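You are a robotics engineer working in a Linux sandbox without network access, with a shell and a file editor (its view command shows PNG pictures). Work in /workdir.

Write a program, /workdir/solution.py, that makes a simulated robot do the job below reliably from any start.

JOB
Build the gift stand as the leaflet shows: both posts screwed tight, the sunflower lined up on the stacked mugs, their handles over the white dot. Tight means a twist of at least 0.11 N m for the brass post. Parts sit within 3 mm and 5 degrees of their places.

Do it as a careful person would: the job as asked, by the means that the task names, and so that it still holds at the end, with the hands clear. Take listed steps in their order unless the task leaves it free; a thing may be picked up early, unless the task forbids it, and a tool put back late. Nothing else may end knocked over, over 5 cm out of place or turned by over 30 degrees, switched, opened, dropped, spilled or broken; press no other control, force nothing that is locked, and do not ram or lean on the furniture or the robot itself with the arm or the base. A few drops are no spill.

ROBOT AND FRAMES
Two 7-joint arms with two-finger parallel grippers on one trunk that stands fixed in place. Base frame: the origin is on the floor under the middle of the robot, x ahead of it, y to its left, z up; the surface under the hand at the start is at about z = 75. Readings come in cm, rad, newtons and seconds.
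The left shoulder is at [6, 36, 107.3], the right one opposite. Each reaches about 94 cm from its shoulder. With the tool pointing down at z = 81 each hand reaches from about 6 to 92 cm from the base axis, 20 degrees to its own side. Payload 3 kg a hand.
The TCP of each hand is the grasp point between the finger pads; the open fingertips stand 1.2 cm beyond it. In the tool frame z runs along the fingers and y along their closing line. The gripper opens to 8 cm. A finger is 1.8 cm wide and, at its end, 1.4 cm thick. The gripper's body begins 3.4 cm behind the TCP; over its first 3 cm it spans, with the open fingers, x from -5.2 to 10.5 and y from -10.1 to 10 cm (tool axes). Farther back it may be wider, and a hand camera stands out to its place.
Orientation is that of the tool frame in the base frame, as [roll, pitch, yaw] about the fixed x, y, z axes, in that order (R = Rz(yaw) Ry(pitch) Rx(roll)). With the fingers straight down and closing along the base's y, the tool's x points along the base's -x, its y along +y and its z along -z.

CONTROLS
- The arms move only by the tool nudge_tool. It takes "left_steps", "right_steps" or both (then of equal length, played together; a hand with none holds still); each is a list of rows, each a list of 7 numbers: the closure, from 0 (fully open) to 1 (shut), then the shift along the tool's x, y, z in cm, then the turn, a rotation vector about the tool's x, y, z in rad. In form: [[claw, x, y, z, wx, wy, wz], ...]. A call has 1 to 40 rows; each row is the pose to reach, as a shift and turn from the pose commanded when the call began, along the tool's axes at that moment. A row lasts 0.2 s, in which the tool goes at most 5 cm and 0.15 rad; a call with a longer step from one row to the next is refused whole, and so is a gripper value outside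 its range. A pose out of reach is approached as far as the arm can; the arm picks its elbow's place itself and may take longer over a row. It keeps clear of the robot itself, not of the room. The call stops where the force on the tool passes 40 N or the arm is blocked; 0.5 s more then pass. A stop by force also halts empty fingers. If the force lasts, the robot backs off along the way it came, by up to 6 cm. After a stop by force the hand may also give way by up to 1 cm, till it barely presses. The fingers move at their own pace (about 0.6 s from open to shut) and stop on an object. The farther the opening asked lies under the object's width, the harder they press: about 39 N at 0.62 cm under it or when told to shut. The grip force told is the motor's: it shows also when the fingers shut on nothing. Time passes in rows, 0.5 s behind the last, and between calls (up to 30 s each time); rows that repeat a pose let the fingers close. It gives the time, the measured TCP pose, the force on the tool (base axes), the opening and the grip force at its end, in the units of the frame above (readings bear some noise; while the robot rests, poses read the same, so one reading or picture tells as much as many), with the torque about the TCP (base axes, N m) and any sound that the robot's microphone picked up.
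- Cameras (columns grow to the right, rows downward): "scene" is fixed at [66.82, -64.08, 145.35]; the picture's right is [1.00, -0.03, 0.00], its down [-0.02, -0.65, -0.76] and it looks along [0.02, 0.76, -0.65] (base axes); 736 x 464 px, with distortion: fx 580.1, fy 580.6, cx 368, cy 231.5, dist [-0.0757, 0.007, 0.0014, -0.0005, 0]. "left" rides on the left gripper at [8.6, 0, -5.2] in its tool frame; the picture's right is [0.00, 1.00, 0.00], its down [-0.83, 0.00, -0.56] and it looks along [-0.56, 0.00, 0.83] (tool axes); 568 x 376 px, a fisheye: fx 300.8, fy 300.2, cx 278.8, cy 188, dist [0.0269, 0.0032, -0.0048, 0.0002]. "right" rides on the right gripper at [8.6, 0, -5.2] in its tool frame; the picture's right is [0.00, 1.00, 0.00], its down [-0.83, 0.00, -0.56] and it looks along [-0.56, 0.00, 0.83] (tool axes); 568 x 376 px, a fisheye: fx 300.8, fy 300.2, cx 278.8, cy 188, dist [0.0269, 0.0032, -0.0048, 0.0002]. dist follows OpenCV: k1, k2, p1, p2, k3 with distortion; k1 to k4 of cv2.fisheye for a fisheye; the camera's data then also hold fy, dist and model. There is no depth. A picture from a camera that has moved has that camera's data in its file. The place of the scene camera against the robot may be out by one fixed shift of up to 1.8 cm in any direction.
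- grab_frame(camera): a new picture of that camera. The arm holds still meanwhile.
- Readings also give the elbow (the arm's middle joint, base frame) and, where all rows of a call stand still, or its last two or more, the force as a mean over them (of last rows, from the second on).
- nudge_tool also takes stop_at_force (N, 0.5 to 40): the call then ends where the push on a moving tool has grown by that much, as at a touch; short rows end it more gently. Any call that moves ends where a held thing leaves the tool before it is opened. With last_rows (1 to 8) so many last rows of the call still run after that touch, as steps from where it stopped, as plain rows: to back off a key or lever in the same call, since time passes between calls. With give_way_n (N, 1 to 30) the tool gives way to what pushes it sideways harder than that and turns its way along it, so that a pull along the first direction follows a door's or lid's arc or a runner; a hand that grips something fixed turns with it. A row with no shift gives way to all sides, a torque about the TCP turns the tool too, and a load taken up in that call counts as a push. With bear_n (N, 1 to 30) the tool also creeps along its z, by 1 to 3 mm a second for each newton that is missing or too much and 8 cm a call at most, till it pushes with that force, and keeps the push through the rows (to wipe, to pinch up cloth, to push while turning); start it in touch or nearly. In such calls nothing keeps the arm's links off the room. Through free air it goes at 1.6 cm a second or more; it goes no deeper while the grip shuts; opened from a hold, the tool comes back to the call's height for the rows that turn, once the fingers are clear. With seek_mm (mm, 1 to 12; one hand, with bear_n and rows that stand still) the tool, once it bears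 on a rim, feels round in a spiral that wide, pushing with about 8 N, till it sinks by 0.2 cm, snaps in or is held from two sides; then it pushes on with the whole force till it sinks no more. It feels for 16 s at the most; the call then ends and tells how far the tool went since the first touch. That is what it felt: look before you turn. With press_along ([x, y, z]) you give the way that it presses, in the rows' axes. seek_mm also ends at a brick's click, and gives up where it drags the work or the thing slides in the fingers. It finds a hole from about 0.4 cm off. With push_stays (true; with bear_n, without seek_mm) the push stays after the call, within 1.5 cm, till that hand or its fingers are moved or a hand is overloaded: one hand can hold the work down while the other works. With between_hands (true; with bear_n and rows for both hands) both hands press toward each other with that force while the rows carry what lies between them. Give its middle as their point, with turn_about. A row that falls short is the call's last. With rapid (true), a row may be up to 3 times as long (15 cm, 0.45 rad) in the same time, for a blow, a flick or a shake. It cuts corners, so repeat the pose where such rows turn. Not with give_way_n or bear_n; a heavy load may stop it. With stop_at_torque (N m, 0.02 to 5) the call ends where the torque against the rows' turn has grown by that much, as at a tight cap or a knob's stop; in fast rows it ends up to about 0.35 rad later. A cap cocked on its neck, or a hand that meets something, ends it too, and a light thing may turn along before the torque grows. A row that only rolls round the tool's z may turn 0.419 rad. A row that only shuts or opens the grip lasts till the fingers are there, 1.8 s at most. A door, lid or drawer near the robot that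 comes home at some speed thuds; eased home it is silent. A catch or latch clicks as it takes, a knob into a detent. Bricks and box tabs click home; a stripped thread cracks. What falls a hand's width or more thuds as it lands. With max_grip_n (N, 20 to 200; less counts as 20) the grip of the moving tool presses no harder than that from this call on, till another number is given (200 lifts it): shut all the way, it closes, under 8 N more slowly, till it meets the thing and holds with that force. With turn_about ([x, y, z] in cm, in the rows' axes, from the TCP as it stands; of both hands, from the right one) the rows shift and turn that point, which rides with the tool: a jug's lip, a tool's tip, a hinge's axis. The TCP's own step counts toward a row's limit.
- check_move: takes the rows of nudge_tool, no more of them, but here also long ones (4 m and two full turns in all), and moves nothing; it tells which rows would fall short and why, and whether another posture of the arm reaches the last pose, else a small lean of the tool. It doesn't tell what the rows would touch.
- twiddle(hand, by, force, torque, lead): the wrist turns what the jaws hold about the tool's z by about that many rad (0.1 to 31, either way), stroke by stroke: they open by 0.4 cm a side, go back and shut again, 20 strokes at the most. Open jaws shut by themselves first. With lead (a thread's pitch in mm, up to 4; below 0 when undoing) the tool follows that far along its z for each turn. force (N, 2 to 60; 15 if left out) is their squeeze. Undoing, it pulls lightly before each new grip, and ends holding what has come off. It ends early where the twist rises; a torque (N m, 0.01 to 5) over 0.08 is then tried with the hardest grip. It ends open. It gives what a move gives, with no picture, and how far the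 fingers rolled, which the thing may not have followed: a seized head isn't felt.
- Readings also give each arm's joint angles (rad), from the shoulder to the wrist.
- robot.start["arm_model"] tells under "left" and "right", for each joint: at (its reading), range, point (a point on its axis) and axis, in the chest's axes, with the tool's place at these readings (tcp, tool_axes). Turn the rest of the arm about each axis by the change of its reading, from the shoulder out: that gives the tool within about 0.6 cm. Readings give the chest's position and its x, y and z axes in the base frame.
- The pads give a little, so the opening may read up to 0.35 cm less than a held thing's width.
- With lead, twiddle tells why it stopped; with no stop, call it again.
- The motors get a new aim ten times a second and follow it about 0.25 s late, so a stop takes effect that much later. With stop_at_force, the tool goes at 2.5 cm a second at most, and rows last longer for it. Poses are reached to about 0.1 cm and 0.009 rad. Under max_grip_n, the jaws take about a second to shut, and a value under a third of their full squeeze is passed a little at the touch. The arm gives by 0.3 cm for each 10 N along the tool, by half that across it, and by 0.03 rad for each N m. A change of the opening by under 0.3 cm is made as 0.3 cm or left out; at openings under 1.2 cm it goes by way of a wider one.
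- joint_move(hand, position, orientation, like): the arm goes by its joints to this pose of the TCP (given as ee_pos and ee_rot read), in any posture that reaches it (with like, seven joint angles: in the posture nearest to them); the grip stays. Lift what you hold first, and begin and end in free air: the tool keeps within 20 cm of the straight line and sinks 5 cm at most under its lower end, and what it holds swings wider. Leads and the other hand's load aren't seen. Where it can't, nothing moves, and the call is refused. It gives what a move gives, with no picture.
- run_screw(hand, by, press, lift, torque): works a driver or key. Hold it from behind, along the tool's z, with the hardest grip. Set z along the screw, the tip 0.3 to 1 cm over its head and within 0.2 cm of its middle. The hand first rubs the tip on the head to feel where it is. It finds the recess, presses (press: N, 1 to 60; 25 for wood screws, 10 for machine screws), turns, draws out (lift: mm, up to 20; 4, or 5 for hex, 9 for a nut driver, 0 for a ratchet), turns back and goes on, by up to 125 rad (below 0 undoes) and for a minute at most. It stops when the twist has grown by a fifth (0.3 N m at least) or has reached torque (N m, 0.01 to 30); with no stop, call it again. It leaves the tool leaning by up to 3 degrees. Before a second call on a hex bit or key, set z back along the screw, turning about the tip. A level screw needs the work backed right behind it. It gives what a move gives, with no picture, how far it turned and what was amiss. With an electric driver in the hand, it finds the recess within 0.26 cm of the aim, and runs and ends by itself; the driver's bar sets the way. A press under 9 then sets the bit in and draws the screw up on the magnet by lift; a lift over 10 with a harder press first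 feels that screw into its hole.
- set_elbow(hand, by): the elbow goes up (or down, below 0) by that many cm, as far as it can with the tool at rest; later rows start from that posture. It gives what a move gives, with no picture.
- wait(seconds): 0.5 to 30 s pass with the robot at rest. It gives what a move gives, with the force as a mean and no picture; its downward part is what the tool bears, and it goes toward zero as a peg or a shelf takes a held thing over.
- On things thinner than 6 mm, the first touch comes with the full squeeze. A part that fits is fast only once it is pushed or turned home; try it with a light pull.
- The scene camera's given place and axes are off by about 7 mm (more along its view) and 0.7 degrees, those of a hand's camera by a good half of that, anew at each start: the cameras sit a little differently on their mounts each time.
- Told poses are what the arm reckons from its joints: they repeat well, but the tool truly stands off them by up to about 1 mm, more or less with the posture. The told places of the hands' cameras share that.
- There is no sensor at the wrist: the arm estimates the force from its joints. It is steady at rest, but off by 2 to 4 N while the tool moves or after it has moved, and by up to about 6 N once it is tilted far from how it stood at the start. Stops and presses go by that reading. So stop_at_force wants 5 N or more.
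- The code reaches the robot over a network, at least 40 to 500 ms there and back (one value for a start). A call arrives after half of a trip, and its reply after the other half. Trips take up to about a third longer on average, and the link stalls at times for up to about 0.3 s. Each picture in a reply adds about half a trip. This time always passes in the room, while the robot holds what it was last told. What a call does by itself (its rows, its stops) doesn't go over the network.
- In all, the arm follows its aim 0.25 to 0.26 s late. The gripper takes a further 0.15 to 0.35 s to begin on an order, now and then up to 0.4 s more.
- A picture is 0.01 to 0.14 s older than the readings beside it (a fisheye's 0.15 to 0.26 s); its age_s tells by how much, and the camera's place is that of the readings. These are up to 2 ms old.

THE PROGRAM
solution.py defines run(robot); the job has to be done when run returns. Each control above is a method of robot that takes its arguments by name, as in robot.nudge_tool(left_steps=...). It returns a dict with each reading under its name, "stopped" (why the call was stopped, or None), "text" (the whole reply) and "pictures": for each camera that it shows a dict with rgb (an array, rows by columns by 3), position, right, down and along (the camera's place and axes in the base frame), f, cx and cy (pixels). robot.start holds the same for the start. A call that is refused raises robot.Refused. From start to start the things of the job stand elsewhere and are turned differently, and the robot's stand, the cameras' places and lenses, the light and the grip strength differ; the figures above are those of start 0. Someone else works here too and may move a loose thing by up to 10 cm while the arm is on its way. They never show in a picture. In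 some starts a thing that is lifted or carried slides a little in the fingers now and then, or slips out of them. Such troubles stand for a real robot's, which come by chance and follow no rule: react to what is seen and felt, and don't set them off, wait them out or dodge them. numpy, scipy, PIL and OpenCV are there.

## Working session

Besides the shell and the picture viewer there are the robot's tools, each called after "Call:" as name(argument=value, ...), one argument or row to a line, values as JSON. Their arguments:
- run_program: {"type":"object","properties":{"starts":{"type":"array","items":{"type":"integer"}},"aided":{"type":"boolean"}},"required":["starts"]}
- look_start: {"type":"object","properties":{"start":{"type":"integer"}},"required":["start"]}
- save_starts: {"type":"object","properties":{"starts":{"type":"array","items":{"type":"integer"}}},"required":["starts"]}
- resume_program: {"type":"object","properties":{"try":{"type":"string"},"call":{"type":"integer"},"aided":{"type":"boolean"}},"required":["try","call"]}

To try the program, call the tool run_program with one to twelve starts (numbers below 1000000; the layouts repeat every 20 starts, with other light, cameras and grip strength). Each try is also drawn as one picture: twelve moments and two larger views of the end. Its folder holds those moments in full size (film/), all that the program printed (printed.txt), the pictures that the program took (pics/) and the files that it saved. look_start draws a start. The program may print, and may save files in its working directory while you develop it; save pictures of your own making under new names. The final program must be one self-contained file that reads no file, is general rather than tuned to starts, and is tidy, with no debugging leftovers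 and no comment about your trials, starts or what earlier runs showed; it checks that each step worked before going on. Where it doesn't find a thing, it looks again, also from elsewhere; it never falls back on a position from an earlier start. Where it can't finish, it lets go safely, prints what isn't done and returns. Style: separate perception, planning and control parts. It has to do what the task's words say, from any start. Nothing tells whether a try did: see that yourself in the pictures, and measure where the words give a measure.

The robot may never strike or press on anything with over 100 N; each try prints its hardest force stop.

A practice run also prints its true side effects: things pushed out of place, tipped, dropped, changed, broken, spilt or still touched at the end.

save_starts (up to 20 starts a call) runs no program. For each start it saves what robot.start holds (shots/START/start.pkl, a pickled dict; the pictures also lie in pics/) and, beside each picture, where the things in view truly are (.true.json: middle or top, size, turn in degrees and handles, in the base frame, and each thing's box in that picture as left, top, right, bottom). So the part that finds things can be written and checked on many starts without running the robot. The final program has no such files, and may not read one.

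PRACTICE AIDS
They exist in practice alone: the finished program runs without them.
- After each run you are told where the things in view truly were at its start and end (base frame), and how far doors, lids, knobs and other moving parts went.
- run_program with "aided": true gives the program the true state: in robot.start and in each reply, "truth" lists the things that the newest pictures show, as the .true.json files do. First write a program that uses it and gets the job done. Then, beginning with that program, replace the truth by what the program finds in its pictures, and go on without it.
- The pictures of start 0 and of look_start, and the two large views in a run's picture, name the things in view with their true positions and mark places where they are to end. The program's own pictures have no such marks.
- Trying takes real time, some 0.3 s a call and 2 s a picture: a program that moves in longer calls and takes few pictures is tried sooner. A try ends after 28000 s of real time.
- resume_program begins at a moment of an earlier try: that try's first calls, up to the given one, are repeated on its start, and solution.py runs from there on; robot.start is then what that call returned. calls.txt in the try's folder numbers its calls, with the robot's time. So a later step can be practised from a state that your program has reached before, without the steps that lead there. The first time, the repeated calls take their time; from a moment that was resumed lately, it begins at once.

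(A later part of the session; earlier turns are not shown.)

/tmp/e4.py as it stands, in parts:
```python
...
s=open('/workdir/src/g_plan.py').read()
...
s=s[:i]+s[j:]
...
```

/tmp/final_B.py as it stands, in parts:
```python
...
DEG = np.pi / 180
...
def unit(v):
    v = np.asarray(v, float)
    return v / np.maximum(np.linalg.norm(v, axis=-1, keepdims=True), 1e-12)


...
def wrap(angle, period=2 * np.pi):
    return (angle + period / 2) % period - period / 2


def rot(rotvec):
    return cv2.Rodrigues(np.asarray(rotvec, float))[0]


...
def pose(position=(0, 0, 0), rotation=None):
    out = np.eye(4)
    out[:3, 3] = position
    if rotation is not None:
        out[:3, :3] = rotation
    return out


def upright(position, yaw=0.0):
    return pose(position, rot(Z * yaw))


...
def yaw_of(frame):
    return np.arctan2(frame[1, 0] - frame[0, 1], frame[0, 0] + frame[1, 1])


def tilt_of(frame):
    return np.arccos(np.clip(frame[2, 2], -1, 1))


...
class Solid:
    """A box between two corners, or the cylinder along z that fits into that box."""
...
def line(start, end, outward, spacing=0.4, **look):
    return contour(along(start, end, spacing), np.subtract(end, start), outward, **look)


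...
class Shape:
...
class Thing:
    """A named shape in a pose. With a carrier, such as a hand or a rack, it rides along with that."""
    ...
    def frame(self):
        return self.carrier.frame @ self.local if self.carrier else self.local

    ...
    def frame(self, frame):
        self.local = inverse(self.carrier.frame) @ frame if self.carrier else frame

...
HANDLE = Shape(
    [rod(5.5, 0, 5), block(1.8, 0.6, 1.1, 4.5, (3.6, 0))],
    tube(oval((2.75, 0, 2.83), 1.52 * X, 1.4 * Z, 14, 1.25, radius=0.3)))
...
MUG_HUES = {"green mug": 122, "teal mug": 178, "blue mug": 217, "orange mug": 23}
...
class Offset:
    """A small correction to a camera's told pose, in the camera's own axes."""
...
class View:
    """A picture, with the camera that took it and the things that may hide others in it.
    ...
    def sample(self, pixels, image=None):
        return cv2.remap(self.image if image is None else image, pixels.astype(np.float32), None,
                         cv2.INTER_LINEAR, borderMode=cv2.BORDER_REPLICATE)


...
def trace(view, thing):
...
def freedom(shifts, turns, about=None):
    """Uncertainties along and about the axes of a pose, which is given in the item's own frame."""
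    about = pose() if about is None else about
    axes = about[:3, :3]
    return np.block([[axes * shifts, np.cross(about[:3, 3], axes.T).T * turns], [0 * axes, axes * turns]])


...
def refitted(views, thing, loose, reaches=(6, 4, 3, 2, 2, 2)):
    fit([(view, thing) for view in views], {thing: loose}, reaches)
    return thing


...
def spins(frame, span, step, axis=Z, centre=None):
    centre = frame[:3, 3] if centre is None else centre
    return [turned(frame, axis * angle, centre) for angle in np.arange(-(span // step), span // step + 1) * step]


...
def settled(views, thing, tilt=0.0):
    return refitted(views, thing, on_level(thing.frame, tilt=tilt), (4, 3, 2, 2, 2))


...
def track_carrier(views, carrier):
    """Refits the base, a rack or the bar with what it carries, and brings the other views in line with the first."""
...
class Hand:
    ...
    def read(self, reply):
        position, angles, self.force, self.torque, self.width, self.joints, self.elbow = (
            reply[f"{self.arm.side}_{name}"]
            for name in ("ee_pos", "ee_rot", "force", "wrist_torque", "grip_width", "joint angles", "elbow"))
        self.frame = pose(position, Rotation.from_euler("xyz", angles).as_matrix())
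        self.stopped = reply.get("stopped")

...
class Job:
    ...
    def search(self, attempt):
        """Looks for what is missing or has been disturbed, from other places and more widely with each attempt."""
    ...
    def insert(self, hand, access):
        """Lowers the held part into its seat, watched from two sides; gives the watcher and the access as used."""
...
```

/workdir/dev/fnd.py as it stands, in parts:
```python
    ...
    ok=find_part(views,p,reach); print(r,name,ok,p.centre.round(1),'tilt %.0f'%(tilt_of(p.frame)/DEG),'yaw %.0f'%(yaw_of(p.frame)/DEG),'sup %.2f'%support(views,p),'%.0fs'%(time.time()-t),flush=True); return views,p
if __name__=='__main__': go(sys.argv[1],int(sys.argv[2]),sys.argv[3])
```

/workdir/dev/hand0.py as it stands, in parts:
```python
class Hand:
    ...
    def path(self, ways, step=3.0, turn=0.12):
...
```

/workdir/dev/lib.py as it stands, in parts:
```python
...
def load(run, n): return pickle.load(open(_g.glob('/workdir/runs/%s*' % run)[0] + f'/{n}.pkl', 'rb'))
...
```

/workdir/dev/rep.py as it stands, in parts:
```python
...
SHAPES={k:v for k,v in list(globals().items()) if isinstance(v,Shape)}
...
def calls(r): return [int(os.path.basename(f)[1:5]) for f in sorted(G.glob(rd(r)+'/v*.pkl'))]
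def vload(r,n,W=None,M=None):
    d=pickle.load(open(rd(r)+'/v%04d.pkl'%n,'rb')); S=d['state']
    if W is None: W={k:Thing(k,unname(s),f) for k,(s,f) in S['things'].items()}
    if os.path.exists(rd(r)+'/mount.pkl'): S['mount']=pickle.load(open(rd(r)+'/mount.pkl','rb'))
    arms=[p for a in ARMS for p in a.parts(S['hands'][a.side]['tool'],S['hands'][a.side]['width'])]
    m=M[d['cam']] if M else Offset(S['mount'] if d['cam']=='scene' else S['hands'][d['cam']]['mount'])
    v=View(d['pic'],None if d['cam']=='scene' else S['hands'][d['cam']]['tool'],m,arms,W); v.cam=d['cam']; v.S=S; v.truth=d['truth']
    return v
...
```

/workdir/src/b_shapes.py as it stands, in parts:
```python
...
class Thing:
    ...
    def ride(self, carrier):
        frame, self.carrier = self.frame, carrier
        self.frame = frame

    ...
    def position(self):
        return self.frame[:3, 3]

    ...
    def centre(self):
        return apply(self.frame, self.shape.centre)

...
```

```bash
cd /workdir; for r in 029 030 031 033 034 037; do echo $r $(grep -l TRUE runs/${r}_*/log.txt | wc -l); done; grep -hE "(resting|held|seated) [a-z]+ mug" runs/037_start124/log.txt runs/037_start126/log.txt | cut -c1-220; ./py - <<'E'
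import pickle,glob
d=pickle.load(open(sorted(glob.glob('/workdir/runs/037_start124/v*.pkl'))[30],'rb'))
for x in d['truth']:
    if 'mug' in x['name'] or 'base' in x['name'] or 'bar' in x['name']: print(x)
E
cat py; cat dev/lib.py | head -30
```

```text
029 0
030 2
031 12
033 7
034 12
037 12
#331 741s resting green mug 0.97 [ 78.88  24.07  74.95   0.     0.   -40.88] moved [0.06 0.01 0.   0.   0.   0.69] TRUE [79.5, 23.6, 77.5] yaw -42.0 tilt 0 z [75.0, 80.0]
#344 764s held green mug 0.86 [ 80.91   3.58  79.98   0.16  -0.24 -90.15] moved [ 0.01  0.01  0.04  0.14 -0.18 -0.28] TRUE [80.9, 2.8, 82.5] yaw -90.0 tilt 0 z [80.0, 85.0]
#352 779s seated green mug 0.82 off [-0.05  0.05  0.01  0.06 -0.22 -0.67] TRUE [80.7, 2.8, 79.0] yaw -91.0 tilt 0 z [76.5, 81.5]
#360 806s resting teal mug 0.95 [ 62.94   8.87  74.96   0.     0.   108.21] moved [ 0.09 -0.06 -0.    0.    0.    0.98] TRUE [62.7, 9.6, 77.5] yaw 107.0 tilt 0 z [75.0, 80.0]
#373 832s held teal mug 0.75 [ 80.68   3.63  84.4   -0.15   0.03 -90.68] moved [ 0.01 -0.05 -0.   -0.16 -0.03 -0.84] TRUE [80.7, 2.8, 86.9] yaw -91.0 tilt 0 z [84.4, 89.4]
#381 848s seated teal mug 0.82 off [ 0.    0.    0.01  0.02  0.08 -1.05] TRUE [80.8, 2.7, 83.5] yaw -91.0 tilt 0 z [81.0, 86.0]
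#390 889s resting blue mug 0.98 [88.99 23.81 74.95  0.    0.   82.98] moved [ 0.1   0.01 -0.    0.    0.   -0.41] TRUE [89.1, 24.5, 77.5] yaw 83.0 tilt 0 z [75.0, 80.0]
#404 918s held blue mug 0.79 [ 88.5   24.57  78.01   0.25   0.31 179.87] moved [ 0.01  0.01  0.07  0.17  0.11 -0.37] TRUE [87.7, 24.6, 80.5] yaw -180.0 tilt 0 z [78.0, 83.0]
#412 931s seated blue mug 0.71 off [ 0.04  0.06  0.11 -2.72  0.07  5.4 ] TRUE [87.7, 24.7, 77.5] yaw -180.0 tilt 0 z [75.0, 80.0]
#421 955s resting blue mug 0.88 [  88.53   24.98   75.07   -0.04    4.05 -170.18] moved [-0.02 -0.12 -0.02 -0.02 -0.21  4.37] TRUE [87.7, 24.7, 77.5] yaw -180.0 tilt 0 z [75.0, 80.0]
#435 984s held blue mug 0.65 [ 80.71   3.47  88.86   0.61  -0.5  -89.2 ] moved [ 0.05 -0.02 -0.06  0.54 -0.15  0.92] TRUE [80.7, 2.7, 91.3] yaw -99.0 tilt 2 z [88.7, 94.0]
#443 998s seated blue mug 0.86 off [-0.05  0.03  0.04 -0.3  -0.14 -9.89] TRUE [80.7, 2.8, 88.0] yaw -100.0 tilt 0 z [85.5, 90.5]
#450 1012s seated blue mug 0.85 off [ 0.  0.  0. -0. -0. -0.] TRUE [80.7, 2.8, 88.0] yaw -100.0 tilt 0 z [85.5, 90.5]
#462 1031s held blue mug 0.72 [ 80.66   3.58  88.96  -0.02   0.25 -90.44] moved [ 0.01 -0.01  0.02  0.06 -0.07 -0.21] TRUE [80.7, 2.8, 91.4] yaw -90.0 tilt 1 z [88.9, 94.0]
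#470 1048s seated blue mug 0.77 off [ 0.07  0.12  0.04 -0.56  3.    0.09] TRUE [80.9, 2.8, 88.0] yaw -90.0 tilt 0 z [85.5, 90.5]
#477 1070s resting orange mug 0.98 [ 61.09  25.7   74.96   0.     0.   -72.25] moved [-0.06 -0.01  0.    0.    0.   -0.07] TRUE [61.4, 24.9, 77.5] yaw -72.0 tilt 0 z [75.0, 80.0]
#489 1091s held orange mug 0.77 [ 80.71   3.55  93.44  -0.1   -0.11 -89.61] moved [ 0.02 -0.03  0.03 -0.04 -0.08  0.22] TRUE [80.8, 2.8, 95.9] yaw -90.0 tilt 0 z [93.4, 98.4]
#497 1108s seated orange mug 0.75 off [-0.05  0.02  0.07 -2.87  0.3   1.  ] TRUE [80.8, 2.8, 92.5] yaw -90.0 tilt 0 z [90.0, 95.0]
#48 109s resting blue mug 0.99 [93.19 15.76 74.87  0.    0.   86.19] moved [-0.01 -0.05 -0.    0.    0.    0.17] TRUE [93.3, 16.6, 77.5] yaw 86.0 tilt 0 z [75.0, 80.0]
#57 125s held blue mug 0.87 [ 85.44  21.71  77.8   -0.65  -0.14 149.31] moved [ 0.1   0.02 -0.02 -0.2   0.29 -0.62] TRUE [84.8, 22.2, 80.5] yaw 149.0 tilt 0 z [77.9, 83.0]
#64 136s seated blue mug 0.90 off [-0.04 -0.02 -0.06 -0.1   0.28  0.12] TRUE [84.9, 22.1, 77.5] yaw 150.0 tilt 0 z [75.0, 80.0]
#372 871s resting green mug 0.98 [ 71.19  24.44  74.88   0.     0.   -54.29] moved [ 0.02  0.01 -0.    0.    0.   -0.09] TRUE [71.8, 23.8, 77.5] yaw -54.0 tilt 0 z [75.0, 80.0]
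#385 895s held green mug 0.81 [ 80.84   3.59  79.89  -0.18   0.09 -89.71] moved [ 0.01 -0.    0.03  0.12 -0.13 -0.43] TRUE [80.9, 2.8, 82.5] yaw -90.0 tilt 0 z [80.0, 85.0]
#393 910s seated green mug 0.83 off [0. 0. 0. 0. 0. 0.] TRUE [80.9, 2.8, 79.0] yaw -89.0 tilt 0 z [76.5, 81.5]
#402 935s resting teal mug 0.92 [ 62.39   8.37  74.9    0.     0.   124.89] moved [ 0.01 -0.04 -0.    0.    0.   -0.22] TRUE [62.0, 9.1, 77.5] yaw 123.0 tilt 0 z [75.0, 80.0]
#416 962s held teal mug 0.70 [ 80.66   3.58  84.41  -0.07   0.12 -90.23] moved [ 0.04 -0.05  0.05 -0.02 -0.08 -1.16] TRUE [80.8, 2.8, 87.0] yaw -91.0 tilt 0 z [84.5, 89.5]
#424 978s seated teal mug 0.85 off [-0.04  0.01  0.02  0.29 -0.25 -1.34] TRUE [80.8, 2.8, 83.5] yaw -90.0 tilt 0 z [81.0, 86.0]
#433 1004s resting blue mug 0.97 [ 85.6   21.68  74.84  -0.4   -0.04 150.84] moved [ 0.   -0.04  0.01 -0.   -0.    0.72] TRUE [84.9, 22.1, 77.5] yaw 150.0 tilt 0 z [75.0, 80.0]
#447 1034s held blue mug 0.66 [ 80.68   3.53  88.84  -0.03  -0.21 -89.53] moved [-0.   -0.01  0.05 -0.06 -0.1  -0.3 ] TRUE [80.8, 2.8, 91.5] yaw -90.0 tilt 1 z [88.9, 94.1]
#455 1050s seated blue mug 0.85 off [ 0.   -0.07  0.07 -0.45 -0.46 -1.  ] TRUE [80.9, 2.7, 88.0] yaw -90.0 tilt 0 z [85.5, 90.5]
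#463 1073s resting orange mug 1.00 [59.14 21.41 74.89  0.    0.   44.58] moved [ 0.08 -0.06  0.    0.    0.   -0.11] TRUE [59.8, 22.1, 77.5] yaw 44.0 tilt 0 z [75.0, 80.0]
#476 1099s held orange mug 0.83 [ 80.65   3.55  93.28  -0.31   0.03 -89.71] moved [ 0.02 -0.04  0.05 -0.17 -0.05 -0.44] TRUE [80.8, 2.8, 95.9] yaw -90.0 tilt 0 z [93.4, 98.4]
#484 1116s seated orange mug 0.79 off [ 0.02  0.02  0.07 -0.55 -0.1   0.02] TRUE [80.9, 2.8, 92.5] yaw -89.0 tilt 0 z [90.0, 95.0]
{'name': 'green stacking mug', 'centre': [80.9, 2.8, 82.5], 'size': [7.2, 5.5, 5.0], 'yaw': -90.0, 'tilt': 0, 'foot_top_z': [80.0, 85.0]}
{'name': 'teal stacking mug', 'centre': [62.7, 9.6, 77.5], 'size': [7.2, 5.5, 5.0], 'yaw': 107.0, 'tilt': 0, 'foot_top_z': [75.0, 80.0]}
{'name': 'blue stacking mug', 'centre': [89.1, 24.5, 77.5], 'size': [7.2, 5.5, 5.0], 'yaw': 83.0, 'tilt': 0, 'foot_top_z': [75.0, 80.0]}
{'name': 'orange stacking mug', 'centre': [61.4, 24.9, 77.5], 'size': [7.2, 5.5, 5.0], 'yaw': -72.0, 'tilt': 0, 'foot_top_z': [75.0, 80.0]}
{'name': 'bamboo bar', 'centre': [71.5, 3.5, 76.8], 'size': [24.4, 2.4, 1.2], 'yaw': -90.0, 'tilt': 0, 'foot_top_z': [76.2, 77.4]}
{'name': 'slate stand base', 'centre': [82.2, 3.6, 76.6], 'size': [26.0, 11.6, 3.2], 'yaw': -90.0, 'tilt': 0, 'foot_top_z': [75.0, 78.2]}
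#!/bin/bash
cd /workdir; PYTHONPATH=$PYTHONPATH:/workdir/dev:/workdir OMP_NUM_THREADS=1 OPENBLAS_NUM_THREADS=1 exec python3 "$@"
import glob as _g, pickle, sys, time
for _f in sorted(_g.glob('/workdir/src/*.py')): exec(compile(open(_f).read(), _f, 'exec'))
np.set_printoptions(precision=2, suppress=True, linewidth=180)
def load(run, n): return pickle.load(open(_g.glob('/workdir/runs/%s*' % run)[0] + f'/{n}.pkl', 'rb'))
def bgr(im, g=0.75): return (255 * np.clip(im[:, :, ::-1], 0, 1) ** g).astype(np.uint8).copy()
def overlay(view, things, sc=3, crop=True, pad=15, size=None):
    trs = [trace(view, t) for t in things]
    px = np.concatenate([t.pixels for t in trs] + [view.project(t.surface()) for t in things if crop == 'all'])
    h, w = view.image.shape[:2]; x0, y0, x1, y1 = 0, 0, w, h
    if crop and len(px):
        x0, y0 = np.clip(px.min(0) - pad, 0, [w - 2, h - 2]).astype(int); x1, y1 = np.clip(px.max(0) + pad, [x0 + 1, y0 + 1], [w, h]).astype(int)
    if size: sc = min(size[0] / (x1 - x0), size[1] / (y1 - y0))
    im = cv2.resize(bgr(view.image[y0:y1, x0:x1]), None, fx=sc, fy=sc, interpolation=cv2.INTER_CUBIC)
    for t in trs:
        if not len(t.points): continue
        m, c = nearest_edges(view, t, 2)
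        for p, mi, ci in zip(t.pixels, m, c):
            q = ((p - [x0, y0] + 0.5) * sc - 0.5)
            cv2.circle(im, tuple((q * 16).astype(int).tolist()), 18, (0, 255, 0) if ci > 0.3 and abs(mi) < 0.9 else (0, 0, 255), -1, cv2.LINE_AA, 4)
    if size: im = np.pad(im, ((0, max(0, size[1] - im.shape[0])), (0, max(0, size[0] - im.shape[1])), (0, 0)))[:size[1], :size[0]]
    return im
def grid(view, o, a, b, ar, br, s=50, g=0.75, step=1):
    o, a, b = map(lambda x: np.array(x, float), (o, a, b))
    P = o + (ar[0] + np.arange(int((ar[1] - ar[0]) * s)) / s)[None, :, None] * a + (br[1] - np.arange(int((br[1] - br[0]) * s)) / s)[:, None, None] * b
    im = bgr(cv2.remap(view.image, view.project(P).astype(np.float32), None, cv2.INTER_CUBIC), g)
    for u in range(int(np.ceil(ar[0])), int(ar[1]) + 1, step):
        x = int(round((u - ar[0]) * s)); cv2.putText(im, str(u), (x + 2, 12), 0, 0.4, (0, 255, 255), 1)
        for v in range(int(np.ceil(br[0])), int(br[1]) + 1, step): cv2.drawMarker(im, (x, int(round((br[1] - v) * s))), (0, 0, 255), 0, 5, 1)
    for v in range(int(np.ceil(br[0])), int(br[1]) + 1, step): cv2.putText(im, str(v), (2, int((br[1] - v) * s) - 2), 0, 0.4, (0, 255, 255), 1)
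    return im
```

```bash
cd /workdir; cat > dev/myaw.py <<'E'
from rep import *
import re
def dataset(runs):
    out=[]
    for r in runs:
        for d in sorted(G.glob('/workdir/runs/%s_*'%r)):
            name=os.path.basename(d); cs=calls(name)
            for l in open(d+'/log.txt'):
                m=re.match(r'#(\d+) \d+s (resting|held|seated) (\w+ mug) .*TRUE \[(.*?)\] yaw (\S+) tilt (\d+)',l)
                if not m or int(m[6])>3: continue
                n=int(m[1])
                if n not in cs: continue
                i=cs.index(n); ns=[n]
                if i and n-cs[i-1]<=2: ns=[cs[i-1],n]
                out.append((name,ns,m[2],m[3],float(m[5]),l))
    return out
def prep(item):
    name,ns,kind,part,yaw,l=item
    last=vload(name,ns[-1]); W=last.things
    vs=[vload(name,n,W) for n in ns]
    mug=W[part]; S=last.S
    for n,c in S['riding'].items():
        if n!=part and c in W: W[n].ride(W[c])
    car=W['base']
    if kind!='resting' and np.linalg.norm(mug.centre[:2]-car.position[:2])<4: track_carrier(vs,car)
    return vs,mug,W
if __name__=='__main__':
    D=dataset(['037','034','033']); print(len(D)); t=time.time(); P=[]
    for it in D[int(sys.argv[1])::2]:
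        try: vs,mug,W=prep(it)
        except Exception as e: print('skip',it[:3],repr(e)); continue
        for v in vs: v.truth=None; v.S=None; v.image=None
        P.append((it,[(v.picture,v.tool,v.mount.frame,v.offset.frame,[(p.name,[(s.low,s.high,s.round) for s in p.shape.solids],p.frame) for p in v.arms]) for v in vs],{k:(next((a for a,b in SHAPES.items() if b is t_.shape),None) or [(s.low,s.high,s.round) for s in t_.shape.solids],t_.frame) for k,t_ in W.items()}))
    pickle.dump(P,open('/tmp/myaw%s.pkl'%sys.argv[1],'wb')); print(time.time()-t)
E
(./py dev/myaw.py 0 & ./py dev/myaw.py 1; wait) 2>&1 | tail; sed -n 125,223p src/b_shapes.py
```

```text
skip ('037_start123', [582], 'seated') KeyError('green mug')
skip ('037_start127', [454], 'seated') KeyError('blue mug')
skip ('034_start103', [510], 'seated') KeyError('orange mug')
skip ('034_start114', [361], 'seated') KeyError('green mug')
68.53454184532166
419
skip ('037_start127', [414], 'seated') KeyError('blue mug')
skip ('037_start135', [459], 'seated') KeyError('green mug')
skip ('034_start102', [392], 'seated') KeyError('teal mug')
69.90901064872742
    for name in ("tangent", "outward", "face"):
        rows[name] = rows[name] @ frame[:3, :3].T
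    return rows


def flanks(diameter, bottom, top, spacing=0.4, **look):
    return tube(line(bottom * Z, top * Z, 0, spacing, radius=diameter / 2, **look))


class Shape:
    def __init__(self, solids, *outlines):
        self.solids = solids
        self.outline = np.concatenate(outlines or [np.zeros(0, OUTLINE)])
        self.surface = np.concatenate([solid.surface() for solid in solids])
        self.corners = np.concatenate([solid.corners() for solid in solids])
        self.centre, self.half = (self.corners.min(0) + self.corners.max(0)) / 2, np.ptp(self.corners, axis=0) / 2
        self.table = [np.float32([getattr(solid, name) for solid in solids]).T[..., None]
                      for name in ("centre", "half", "round")]
        self.radius = np.linalg.norm(self.surface - self.centre, axis=1).max()

    def distance(self, points):
        """How far each point lies outside the solids."""
        centres, halves, rounds = self.table
        x, y, z = np.abs(points.T.astype(np.float32)[:, None] - centres)
        x, y, z = np.where(rounds, np.hypot(x, y), x) - halves[0], np.where(rounds, -99, y) - halves[1], z - halves[2]
        outside = np.sqrt(np.maximum(x, 0) ** 2 + np.maximum(y, 0) ** 2 + np.maximum(z, 0) ** 2)
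        return (outside + np.minimum(np.maximum(np.maximum(x, y), z), 0)).min(0)


@dataclass(eq=False)
class Thing:
    """A named shape in a pose. With a carrier, such as a hand or a rack, it rides along with that."""
    name: str
    shape: Shape
    local: np.ndarray
    carrier: object = None

    @property
    def frame(self):
        return self.carrier.frame @ self.local if self.carrier else self.local

    @frame.setter
    def frame(self, frame):
        self.local = inverse(self.carrier.frame) @ frame if self.carrier else frame

    def ride(self, carrier):
        frame, self.carrier = self.frame, carrier
        self.frame = frame

    def bearers(self):
        """The thing itself, its carrier, that one's carrier, and so on."""
        return [self, *(self.carrier.bearers() if isinstance(self.carrier, Thing) else ())]

    @property
    def position(self):
        return self.frame[:3, 3]

    @property
    def centre(self):
        return apply(self.frame, self.shape.centre)

    def at(self, frame):
        return Thing(self.name, self.shape, frame)

    def surface(self):
        return apply(self.frame, self.shape.surface)

    def hides(self, eye, points, slack=0.25):
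        back = inverse(self.frame)
        eye, points = apply(back, eye), apply(back, points)
        towards = self.shape.centre - eye
        if np.all(towards @ towards - (unit(points - eye) @ towards) ** 2 > self.shape.radius ** 2):
            return np.zeros(len(points), bool)
        return np.any([solid.hides(eye, points, slack) for solid in self.shape.solids], axis=0)


@lru_cache
def swollen(shape, margin=0.6):
    return Shape([Solid(one.centre - one.half - margin, one.centre + one.half + margin, one.round)
                  for one in shape.solids])


def padded(things):
    return [replace(thing, shape=swollen(thing.shape)) for thing in things]


def surface_of(things):
    return np.concatenate([thing.surface() for thing in things] or [np.zeros((0, 3))])


def separation(thing, points, most=2.0):
    """How far a thing is from the nearest of some points, up to most; below 0 if one lies inside it."""
    corners = apply(thing.frame, thing.shape.corners)
    for axis in (2, 0, 1):
        values = points[:, axis]
        points = points[(values > corners[:, axis].min() - most) & (values < corners[:, axis].max() + most)]
    if not len(points):
        return most
    return min(most, float(thing.shape.distance(apply(inverse(thing.frame), points)).min()))
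```

```bash
cd /workdir; cat > dev/myaw2.py <<'E'
from rep import *
def cases(k=None):
    for i in ((0,1) if k is None else (k,)):
        for it,vs,W in pickle.load(open('/tmp/myaw%d.pkl'%i,'rb')):
            cache={}
            def sh(s):
                if isinstance(s,str): return globals()[s]
                key=repr(s)
                if key not in SH: SH[key]=Shape([Solid(*x) for x in s])
                return SH[key]
            W={n:Thing(n,sh(s),f) for n,(s,f) in W.items()}
            V=[]
            for pic,tool,m,o,arms in vs:
                v=View(pic,tool,Offset(m),[Thing(n,sh(s),f) for n,s,f in arms],W); v.offset.frame=o; V.append(v)
            yield it,V,W[it[3]],W
SH={}
def err(f,yaw): return wrap(yaw_of(f)/DEG-yaw,360)
if __name__=='__main__':
    import re
    R={}
    for it,V,mug,W in cases():
        l=it[5]
        if it[2]=='seated': continue
        v=np.array(re.search(r'mug \S+ \[(.*?)\]',l)[1].split(),float)
        f=pose(v[:3],rot(v[3:]*DEG)); R.setdefault(it[2],[]).append((err(f,it[4]),it[0],it[1]))
    for k,r in R.items():
        e=np.array([x[0] for x in r]); print(k,len(e),'rms %.2f'%np.sqrt(np.mean(e**2)),np.percentile(abs(e),[50,90,97]),[(round(x[0],1),x[1],x[2]) for x in r if abs(x[0])>3])
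E
./py dev/myaw2.py; for r in 037 034 033 031; do grep -hE "seated [a-z]+ mug" runs/${r}_*/log.txt | awk '{print}' | sed -E 's/.*off \[(.*)\] TRUE.*yaw (\S+) tilt (\S+).*/\1 \2 \3/' | awk '{printf "%s/%s/%s ", $4,$5,$6}'; echo; done | cut -c1-1500
```

```text
resting 138 rms 2.03 [0.33 1.08 9.04] [(np.float64(9.4), '037_start120', [702]), (np.float64(9.8), '037_start124', [421]), (np.float64(-9.3), '037_start135', [420]), (np.float64(9.2), '034_start100', [392]), (np.float64(9.8), '034_start103', [384]), (np.float64(7.8), '034_start103', [471]), (np.float64(4.3), '034_start114', [316])]
held 135 rms 15.24 [0.45 1.82 9.42] [(np.float64(-3.8), '037_start121', [396, 398]), (np.float64(-6.4), '034_start108', [368, 370]), (np.float64(3.1), '034_start113', [398, 400]), (np.float64(-125.3), '033_start86', [523, 525]), (np.float64(9.7), '037_start120', [714, 716]), (np.float64(9.8), '037_start124', [433, 435]), (np.float64(-3.9), '037_start135', [532, 534]), (np.float64(8.8), '034_start100', [405, 407]), (np.float64(9.4), '034_start103', [396, 398]), (np.float64(-123.2), '033_start86', [516, 518])]
0./0./94.54 -0.08/-0.1/0.68 0./0./0. 0.35/-0.84/-9.38 0./0./-0. 0.71/6.09/2.75 0.22/-0.51/-0.03 -1.24/0.09/0.56 0.25/-0.35/-0.69 0.05/0.78/3.64 0./0./0. 0./0./0. 0.02/-0.08/0.39 4.53/-4.13/85.12 -0.19/0.14/0.25 0.11/0.28/0.29 -0.04/-0.19/0.1 -0.04/6.5/2.18 -0.13/0.24/-0. 0./0./131.78 0.12/-1.38/-0.4 -0.25/0.09/0.53 -1.55/0.02/-0.12 0.14/6.39/0.81 0.04/-0.16/-0.13 0.06/-0.22/-0.67 0.02/0.08/-1.05 -2.72/0.07/5.4 -0.3/-0.14/-9.89 -0./-0./-0. -0.56/3./0.09 -2.87/0.3/1. -0.1/0.28/0.12 0./0./0. 0.29/-0.25/-1.34 -0.45/-0.46/-1. -0.55/-0.1/0.02 0.18/0.37/0.07 0.13/-2.3/-0.42 3.82/5.87/63.62 0./0./51.57 -0.17/0.14/-0.13 0.18/-0.45/-0.31 0.31/-0.21/-0.1 -0.28/-0.25/-0.46 -4.06/5.12/-91.21 -4.65/-3.9/-75.18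 0./0./-83.08 -4.37/4.44/-81.92 0./0./0. -0.11/-0.14/-2.53 0.01/-0.31/-0.09 -0.34/-0.48/-0.56 -2.21/0.32/0.39 0.26/-0.35/-2.55 0./0./0. -0.38/-0.14/-0.43 0./0./91.67 0./0./-0. 0./0./-0. -0.36/-0.18/3.71 0./0./0. -0.02/-0.19/-0.23 0./0./0. -0.99/0.03/0.96 0.85/0.01/0.09 0./0./0. -1.15/-0.27/1.01 
-0.36/-0.09/-2.43 0./0./0. -0.54/-0.36/-8.94 -0.08/-0.4/-1.17 -0.31/-0.15/-0.84 -0.22/0.03/-0.5 4.35/5.5/70.26 0./0./0. 0.39/-0.31/-0.11 -0.3/-0.32/-2.57 -0.23/-0.44/0.16 0.07/-0.23/0.14 -0.58/-0.1/10.09 0.16/-0.06/-10.06 0./0./-0. -0.21/-0.13/-2.32 0.15/0.01/-0.02 -2.32/6.46/136.04 -0.54/-0.29/-1.07 0./0./0. 0.09/-0.1/6.36 -0./0./0. 0./0./0. 0./0./0. 0./0./0. 0./0./54.43 -5.26/-0.16/0.77 -5.48/-2.08/-60.12 -5.15/-2.97/-64.04 -5.56/2.68/44.26 0.1/5.38/-1.79 -5.43/-1.69/-61.34 -0.68/0.12/-68.77 orange/mug/0.14 -0.39/6.21/-2.68 -5.3/-3.3/-68.34 -4.94/3.92/80.25 0./0./0. -2.22/6.81/134.93 -4.78/-3.19/-62.32 -2.77/6.05/131.82 -0.09/-0.11/0.17 -0.15/-0.02/0.44 0./0.04/0.22 -0.09/-0.52/-0.53 -0.43/-0.02/0.03 0.05/-0.14/-0.24 -0.12/-0.1/-3.1 -0.3/0.19/-0.76 -0.03/-0.35/-0.25 0.13/-0.28/0.27 0./0./88.81 0.01/0.24/-0.84 -0.44/0.45/0.31 -0.3/-0.22/-1.79 -0.41/0.2/0.48 0.1/-0.23/-109.83 -0./0./108.86 0./0./-0. 0.37/-0.37/0.44 0./0./0. 0./0./0. -0.92/-0./-0.23 0.11/-0.27/-0.41 -0.18/-0.11/-0.47 0./0./0. 0./0./-0. -0.41/-0.29/0. -3.04/-0.44/0.25 -0.34/-0.03/-0.56 0./0./0. 0.31/-0.03/-0.18 -0.31/-0./0.38 0./0./0. 0.32/-0.33/-0.38 
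-0.03/-0.06/-0.13 -0.25/-0.26/-0.73 0./0./0. -0.23/-0.08/-0.03 0.23/-0.36/-0.36 -2.38/0.1/0.63 -0.32/0.03/-0.44 0.32/-0.34/-0.53 -0.23/-0.4/-0.06 -0.34/-0.41/-0.11 0./0./0. -0.35/-0.12/0.08 -0.15/-0./-0.81 -0.06/-0.3/-2.2 0./0./0. 0./0./0. 0.1/-0.28/-0.92 -0.08/-0.48/-0.51 -0.07/-2.92/-0.42 0./0./0. -0.32/-2.93/0.38 0./0./0. -0.41/-0.32/-0.34 0./0./0. 0.86/0.11/0.73 0./0./0. -0.2/-0.06/-0.37 -3.16/0.23/1.05 
```

```bash
cd /workdir; cat > dev/myaw3.py <<'E'
from myaw2 import *
import re
def scan(views,mug,chan,cap,band,k=1.0):
    shape=BAND if band else HANDLE
    fr=spins(mug.frame,0.31,0.01,mug.frame[:3,2]); sc=[]
    for f in fr:
        s=0
        for v in views:
            t=trace(v,Thing(mug.name,shape,f))
            if not len(t.points): continue
            c=v.sample(t.pixels[:,None]+np.array([-k,k])[:,None]*t.normals[:,None])
            c=c.min(-1) if chan=='min' else c.mean(-1)
            s+=np.tanh((c[:,0]-c[:,1])/cap).sum()
        sc.append(s)
    return fr,np.array(sc)
BAND=Shape(HANDLE.solids,HANDLE.outline,*(line((2.66, y, 0.6), (2.66, y, 4.5), unit([-0.2, y, 0]), face=unit([2.66, y, 0])) for y in (0.72, -0.72)))
def start(it,V,mug):
    l=it[5]
    if it[2]=='seated':
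        f=mug.frame; f=upright(f[:3,3],yaw_of(f)); mug.frame=f
        refitted(V,mug,freedom(0.15,(0.001,0.001,0.001)))
    else:
        v=np.array(re.search(r'mug \S+ \[(.*?)\]',l)[1].split(),float); f=pose(v[:3],rot(v[3:]*DEG))
        mug.frame=f
        if it[2]=='resting' and tilt_of(f)>0.02:
            mug.frame=upright(f[:3,3],yaw_of(f)); settled(V,mug)
if __name__=='__main__':
    out=[]
    for it,V,mug,W in cases(int(sys.argv[1])):
        start(it,V,mug)
        e0=err(mug.frame,it[4])
        if abs(e0)>15: continue
        res={}
        for key in (('min',0.1,1),('min',0.1,0)):
            fr,sc=scan(V,mug,*key); res[key]=(np.array([err(f,it[4]) for f in fr]),sc)
        out.append((it[:4],e0,res))
    pickle.dump(out,open('/tmp/myaw3_%s.pkl'%sys.argv[1],'wb'))
E
time (./py dev/myaw3.py 0 & ./py dev/myaw3.py 1; wait); ./py - <<'E'
import pickle,numpy as np
O=sum((pickle.load(open('/tmp/myaw3_%d.pkl'%i,'rb')) for i in (0,1)),[])
for kind in ('resting','held','seated'):
    o=[x for x in O if x[0][2]==kind]
    e=np.array([x[1] for x in o]); print(kind,len(o),'prior',np.percentile(abs(e),[50,90,97,100]).round(1))
    for key in o[0][2]:
        e=np.array([x[2][key][0][np.argmax(x[2][key][1])] for x in o]); pk=np.array([x[2][key][1].max() for x in o])
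        print('  ',key,np.percentile(abs(e),[50,90,97,100]).round(1),'mean %.2f'%e.mean(),'peak',np.percentile(pk,[0,5,25,50]).round(1),[(x[0][0],x[0][1][-1],round(float(a),1),round(float(p),1)) for x,a,p in zip(o,e,pk) if abs(a)>2.5])
E
```

```text
resting 138 prior [0.3 1.1 9.  9.8]
   ('min', 0.1, 1) [ 0.3  1.3 13.6 19.7] mean 0.15 peak [ 0.2  2.7 10.9 14. ] [('037_start127', 296, -13.9, 0.9), ('037_start127', 375, 17.6, 0.5), ('037_start135', 420, 5.0, 0.3), ('034_start102', 353, 13.7, 0.3), ('033_start90', 411, -19.7, 0.7), ('037_start122', 559, -6.3, 3.0), ('034_start103', 471, 12.9, 0.6), ('034_start114', 316, 12.9, 10.9), ('034_start114', 367, -16.3, 0.2), ('034_start119', 438, 4.1, 7.0)]
   ('min', 0.1, 0) [ 0.3  1.3 13.6 19.7] mean 0.15 peak [ 0.2  2.7 10.5 13.8] [('037_start127', 296, -13.9, 0.9), ('037_start127', 375, 17.6, 0.5), ('037_start135', 420, 5.0, 0.3), ('037_start136', 356, 4.5, 3.6), ('034_start102', 353, 13.7, 0.3), ('033_start90', 411, -19.7, 0.7), ('037_start122', 559, -6.3, 3.0), ('034_start103', 471, 12.9, 0.6), ('034_start114', 316, 12.9, 10.3), ('034_start114', 367, -16.3, 0.2), ('034_start119', 438, 4.1, 7.0)]
held 133 prior [0.4 1.2 6.5 9.8]
   ('min', 0.1, 1) [ 0.6  1.5  4.2 18.1] mean -0.10 peak [-0.6  3.4 18.2 25.2] [('037_start124', 404, -4.1, 1.8), ('037_start136', 398, 5.0, 3.5), ('033_start81', 402, -16.7, 0.8), ('037_start120', 659, -18.1, 0.0), ('037_start135', 534, 3.0, 3.2), ('034_start114', 410, 2.8, 14.6), ('033_start95', 444, -4.5, 9.2)]
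   ('min', 0.1, 0) [ 0.7  3.8  6.3 18.1] mean 0.12 peak [-2.8  2.2 10.3 14.6] [('037_start121', 457, -3.6, 23.2), ('037_start124', 404, -4.1, 0.5), ('037_start127', 472, 17.7, -2.8), ('037_start136', 398, 5.0, 3.5), ('034_start100', 436, 6.2, 8.9), ('033_start81', 402, -6.9, 1.1), ('033_start81', 460, -3.8, 21.4), ('037_start120', 659, -18.1, 0.0), ('037_start124', 435, 10.4, 5.7), ('037_start126', 447, -5.8, 4.2), ('037_start130', 333, 6.2, 5.9), ('037_start130', 391, 3.9, 6.7), ('037_start135', 534, 3.0, 3.2), ('037_start136', 428, 4.1, 7.2), ('034_start114', 410, 4.5, 8.1), ('033_start90', 369, 2.6, 9.5), ('033_start92', 405, -3.0, 4.7), ('033_start95', 444, -4.5, 7.2)]
seated 137 prior [0.3 1.2 6.2 9.8]
   ('min', 0.1, 1) [0.3 0.7 1.7 7.3] mean -0.08 peak [ 4.8 10.3 29.7 36.5] [('037_start120', 667, -4.9, 8.1), ('037_start124', 412, 7.3, 10.3), ('037_start135', 570, -2.9, 26.2)]
   ('min', 0.1, 0) [0.3 0.7 1.7 5.7] mean -0.17 peak [ 3.   9.3 18.7 23. ] [('037_start120', 667, -4.9, 8.1), ('034_start114', 418, 5.7, 8.3), ('037_start135', 570, -2.9, 17.4)]
real	2m55.997s
user	5m45.000s
sys	0m0.861s
```

```bash
cd /workdir; cat > /tmp/p1.py <<'E'
import sys; sys.path.insert(0,'/workdir/dev')
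from ed import *
print(open('/workdir/dev/ed.py').read())
E
./py /tmp/p1.py; cat > dev/mlow.py <<'E'
from rep import *
for d in sorted(G.glob('/workdir/runs/03[1347]_*')):
    name=os.path.basename(d); H={}
    for n in calls(name)[::2]:
        T=pickle.load(open(d+'/v%04d.pkl'%n,'rb'))['truth'] or []
        b=[x for x in T if 'slate' in x['name']]
        if not b: continue
        b=b[0]
        for x in T:
            if 'mug' in x['name']:
                lv=list(MUG_HUES).index(x['name'].split()[0]+' mug')
                if abs(x['centre'][2]-79-4.5*lv)<0.15 and np.hypot(x['centre'][0]-b['centre'][0],x['centre'][1]-b['centre'][1])<2.5:
                    e=int(wrap(x['yaw']-b['yaw'],180)); h=H.setdefault(x['name'][0],[])
                    if not h or h[-1]!=e: h.append(e)
    print(name,H)
E
./py dev/mlow.py; ./py - <<'E'
import pickle,numpy as np
O=sum((pickle.load(open('/tmp/myaw3_%d.pkl'%i,'rb')) for i in (0,1)),[])
k=('min',0.1,1)
for kind in ('held','seated','resting'):
    print(kind,sorted((round(float(x[2][k][1].max()),0),round(float(x[2][k][0][np.argmax(x[2][k][1])]),1)) for x in O if x[0][2]==kind and x[2][k][1].max()<14))
E
cat runs/038_start151/pics/452_right.json; grep -n "^CAMERA" -B2 -A3 src/*.py
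```

```text
def sub(f,a,b):
    f='/workdir/src/'+f.replace('.py','')+'.py' if '/' not in f else f
    s=open(f).read(); assert s.count(a)==1,(f,a[:60],s.count(a)); open(f,'w').write(s.replace(a,b))
def span(f,a,z,b):
    """replace from the start of a up to (not including) z; z=None: to the end"""
    f='/workdir/src/'+f.replace('.py','')+'.py' if '/' not in f else f
    s=open(f).read(); assert s.count(a)==1,(f,a[:60],s.count(a)); i=s.index(a); j=len(s) if z is None else s.index(z,i+1)
    open(f,'w').write(s[:i]+b+s[j:])

031_start43 {}
031_start46 {}
031_start49 {}
031_start51 {}
031_start52 {}
031_start53 {}
031_start65 {}
031_start67 {}
031_start68 {}
031_start74 {}
031_start77 {}
031_start78 {}
033_start81 {'g': [0], 't': [-1], 'b': [0], 'o': [0]}
033_start84 {'g': [0], 't': [0], 'b': [0], 'o': [0]}
033_start86 {'g': [0], 't': [-1], 'b': [-56], 'o': [0]}
033_start87 {}
033_start90 {'g': [-1], 't': [-1], 'b': [-1], 'o': [-1]}
033_start92 {'g': [0], 't': [1], 'b': [0], 'o': [0]}
033_start95 {'g': [0], 't': [1], 'b': [0], 'o': [1]}
033_start96 {}
034_start100 {'g': [-2], 't': [0], 'b': [-1], 'o': [-1]}
034_start102 {'g': [-1], 't': [-1], 'b': [-3], 'o': [0]}
034_start103 {'g': [0], 't': [-10, -2], 'b': [0], 'o': [-1]}
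034_start105 {}
034_start108 {'g': [1], 't': [7, 1], 'b': [0], 'o': [0]}
034_start109 {'g': [0], 't': [0], 'b': [0], 'o': [0]}
034_start111 {}
034_start113 {'g': [0], 't': [-3], 'b': [0], 'o': [0]}
034_start114 {'g': [0], 't': [-1], 'b': [0, 1], 'o': [0]}
034_start117 {'g': [0], 't': [0, -1], 'b': [0], 'o': [0]}
034_start118 {'g': [0], 't': [0], 'b': [0], 'o': [-1]}
034_start119 {'g': [0], 't': [1], 'b': [0], 'o': [-1]}
037_start120 {'g': [1, 0], 't': [0], 'b': [0], 'o': [1]}
037_start121 {'g': [0], 't': [-1], 'b': [-1], 'o': [0]}
037_start122 {'g': [0, -1], 't': [0, -1], 'b': [0, -2], 'o': [0]}
037_start123 {'g': [0], 't': [0], 'b': [0], 'o': [0]}
037_start124 {'g': [-1, 0], 't': [-1], 'b': [-10, 0], 'o': [0]}
037_start126 {'g': [0], 't': [-1], 'b': [-1], 'o': [0]}
037_start127 {'g': [0], 't': [-1], 'b': [0], 'o': [0]}
037_start129 {'g': [0, 3]}
037_start130 {'g': [0], 't': [-2], 'b': [0], 'o': [-1]}
037_start132 {'g': [0], 't': [-2], 'b': [0], 'o': [0]}
037_start135 {'g': [0], 't': [0], 'b': [0], 'o': [0]}
037_start136 {'g': [0], 't': [0], 'b': [0], 'o': [0]}
held [(-1.0, 0.5), (0.0, -18.1), (1.0, -16.7), (2.0, -4.1), (2.0, 0.2), (3.0, 1.4), (3.0, 3.0), (4.0, -0.6), (4.0, 5.0), (5.0, -0.6), (7.0, 1.6), (8.0, 0.2), (8.0, 0.3), (9.0, -4.5), (10.0, -0.6), (11.0, -1.2), (11.0, -0.7), (12.0, -0.7), (12.0, 0.3)]
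seated [(5.0, 0.1), (8.0, -4.9), (8.0, -0.1), (8.0, 0.3), (9.0, 0.1), (10.0, -0.4), (10.0, -0.1), (10.0, 0.4), (10.0, 1.1), (10.0, 7.3), (12.0, -0.5), (12.0, 0.4), (13.0, 0.5)]
resting [(0.0, -16.3), (0.0, 5.0), (0.0, 13.7), (1.0, -19.7), (1.0, -13.9), (1.0, 12.9), (1.0, 17.6), (3.0, -6.3), (4.0, 0.2), (5.0, -0.2), (5.0, 2.2), (6.0, -0.0), (6.0, 0.2), (6.0, 1.1), (7.0, -0.7), (7.0, -0.5), (7.0, -0.2), (7.0, 0.1), (7.0, 4.1), (8.0, -0.4), (8.0, -0.1), (8.0, 0.6), (8.0, 0.8), (8.0, 1.5), (9.0, -0.7), (9.0, -0.3), (9.0, 0.7), (9.0, 2.2), (10.0, -0.9), (10.0, -0.2), (10.0, -0.2), (10.0, 0.2), (10.0, 0.8), (11.0, -0.0), (11.0, 0.1), (11.0, 0.2), (11.0, 0.2), (11.0, 0.4), (11.0, 12.9), (12.0, -0.6), (12.0, -0.6), (12.0, -0.4), (12.0, 0.3), (12.0, 0.3), (12.0, 0.7), (13.0, -0.9), (13.0, -0.8), (13.0, -0.4), (13.0, -0.2), (13.0, -0.1), (13.0, 0.2), (13.0, 0.2), (13.0, 0.2), (13.0, 0.3), (13.0, 0.5), (13.0, 1.3), (14.0, -0.8), (14.0, -0.7), (14.0, -0.7), (14.0, -0.6), (14.0, -0.4), (14.0, -0.3), (14.0, -0.2), (14.0, -0.0), (14.0, 0.1), (14.0, 0.2), (14.0, 0.3), (14.0, 0.4), (14.0, 0.5), (14.0, 0.8)]
{"position": [80.65, -25.98, 101.03], "right": [-1.0, -0.0001, -0.0002], "down": [-0.0002, 0.3739, 0.9275], "along": [-0.0, 0.9275, -0.3739], "f": 300.8, "cx": 278.8, "cy": 188.0, "fy": 300.2, "dist": [0.0269, 0.0032, -0.0048, 0.0002], "model": "fisheye", "age_s": 0.243}src/c_robot.py-6-
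src/c_robot.py-7-FULL_OPENING, FINGER_TIP = 8.0, 1.2
src/c_robot.py:8:CAMERA = pose((8.64, 0, -5.22), rot(-Y * 34.2 * DEG) @ rot(Z * np.pi / 2))
src/c_robot.py-9-FINGER = [(1.45, -0.5, FINGER_TIP), (1.75, -1.1, -0.5), (2.1, -1.8, -1.1), (2.5, -3.5, -1.8)]
src/c_robot.py-10-HAND_BODY = [Solid((-1.7, -10.2, -5), (1.7, 10.2, -3.4)), Solid((-2.5, -10.2, -7.5), (2.5, 10.2, -5)),
src/c_robot.py-11-             Solid((-3.1, -10.3, -12.6), (3.1, 10.3, -7.5)), Solid((-5.3, -1.7, -9.4), (-2, 1.7, -4.7)),
--
src/g_plan.py-496-# ======================================================================================
src/g_plan.py-497-
src/g_plan.py:498:CAMERA_DIP, VIEW_CLEARANCE = 56, 4.0
src/g_plan.py-499-
src/g_plan.py-500-# Where the hands' cameras look over the kit from: the eye's place from the base, azimuth, pitch, camera up.
src/g_plan.py-501-SURVEYS = {
```

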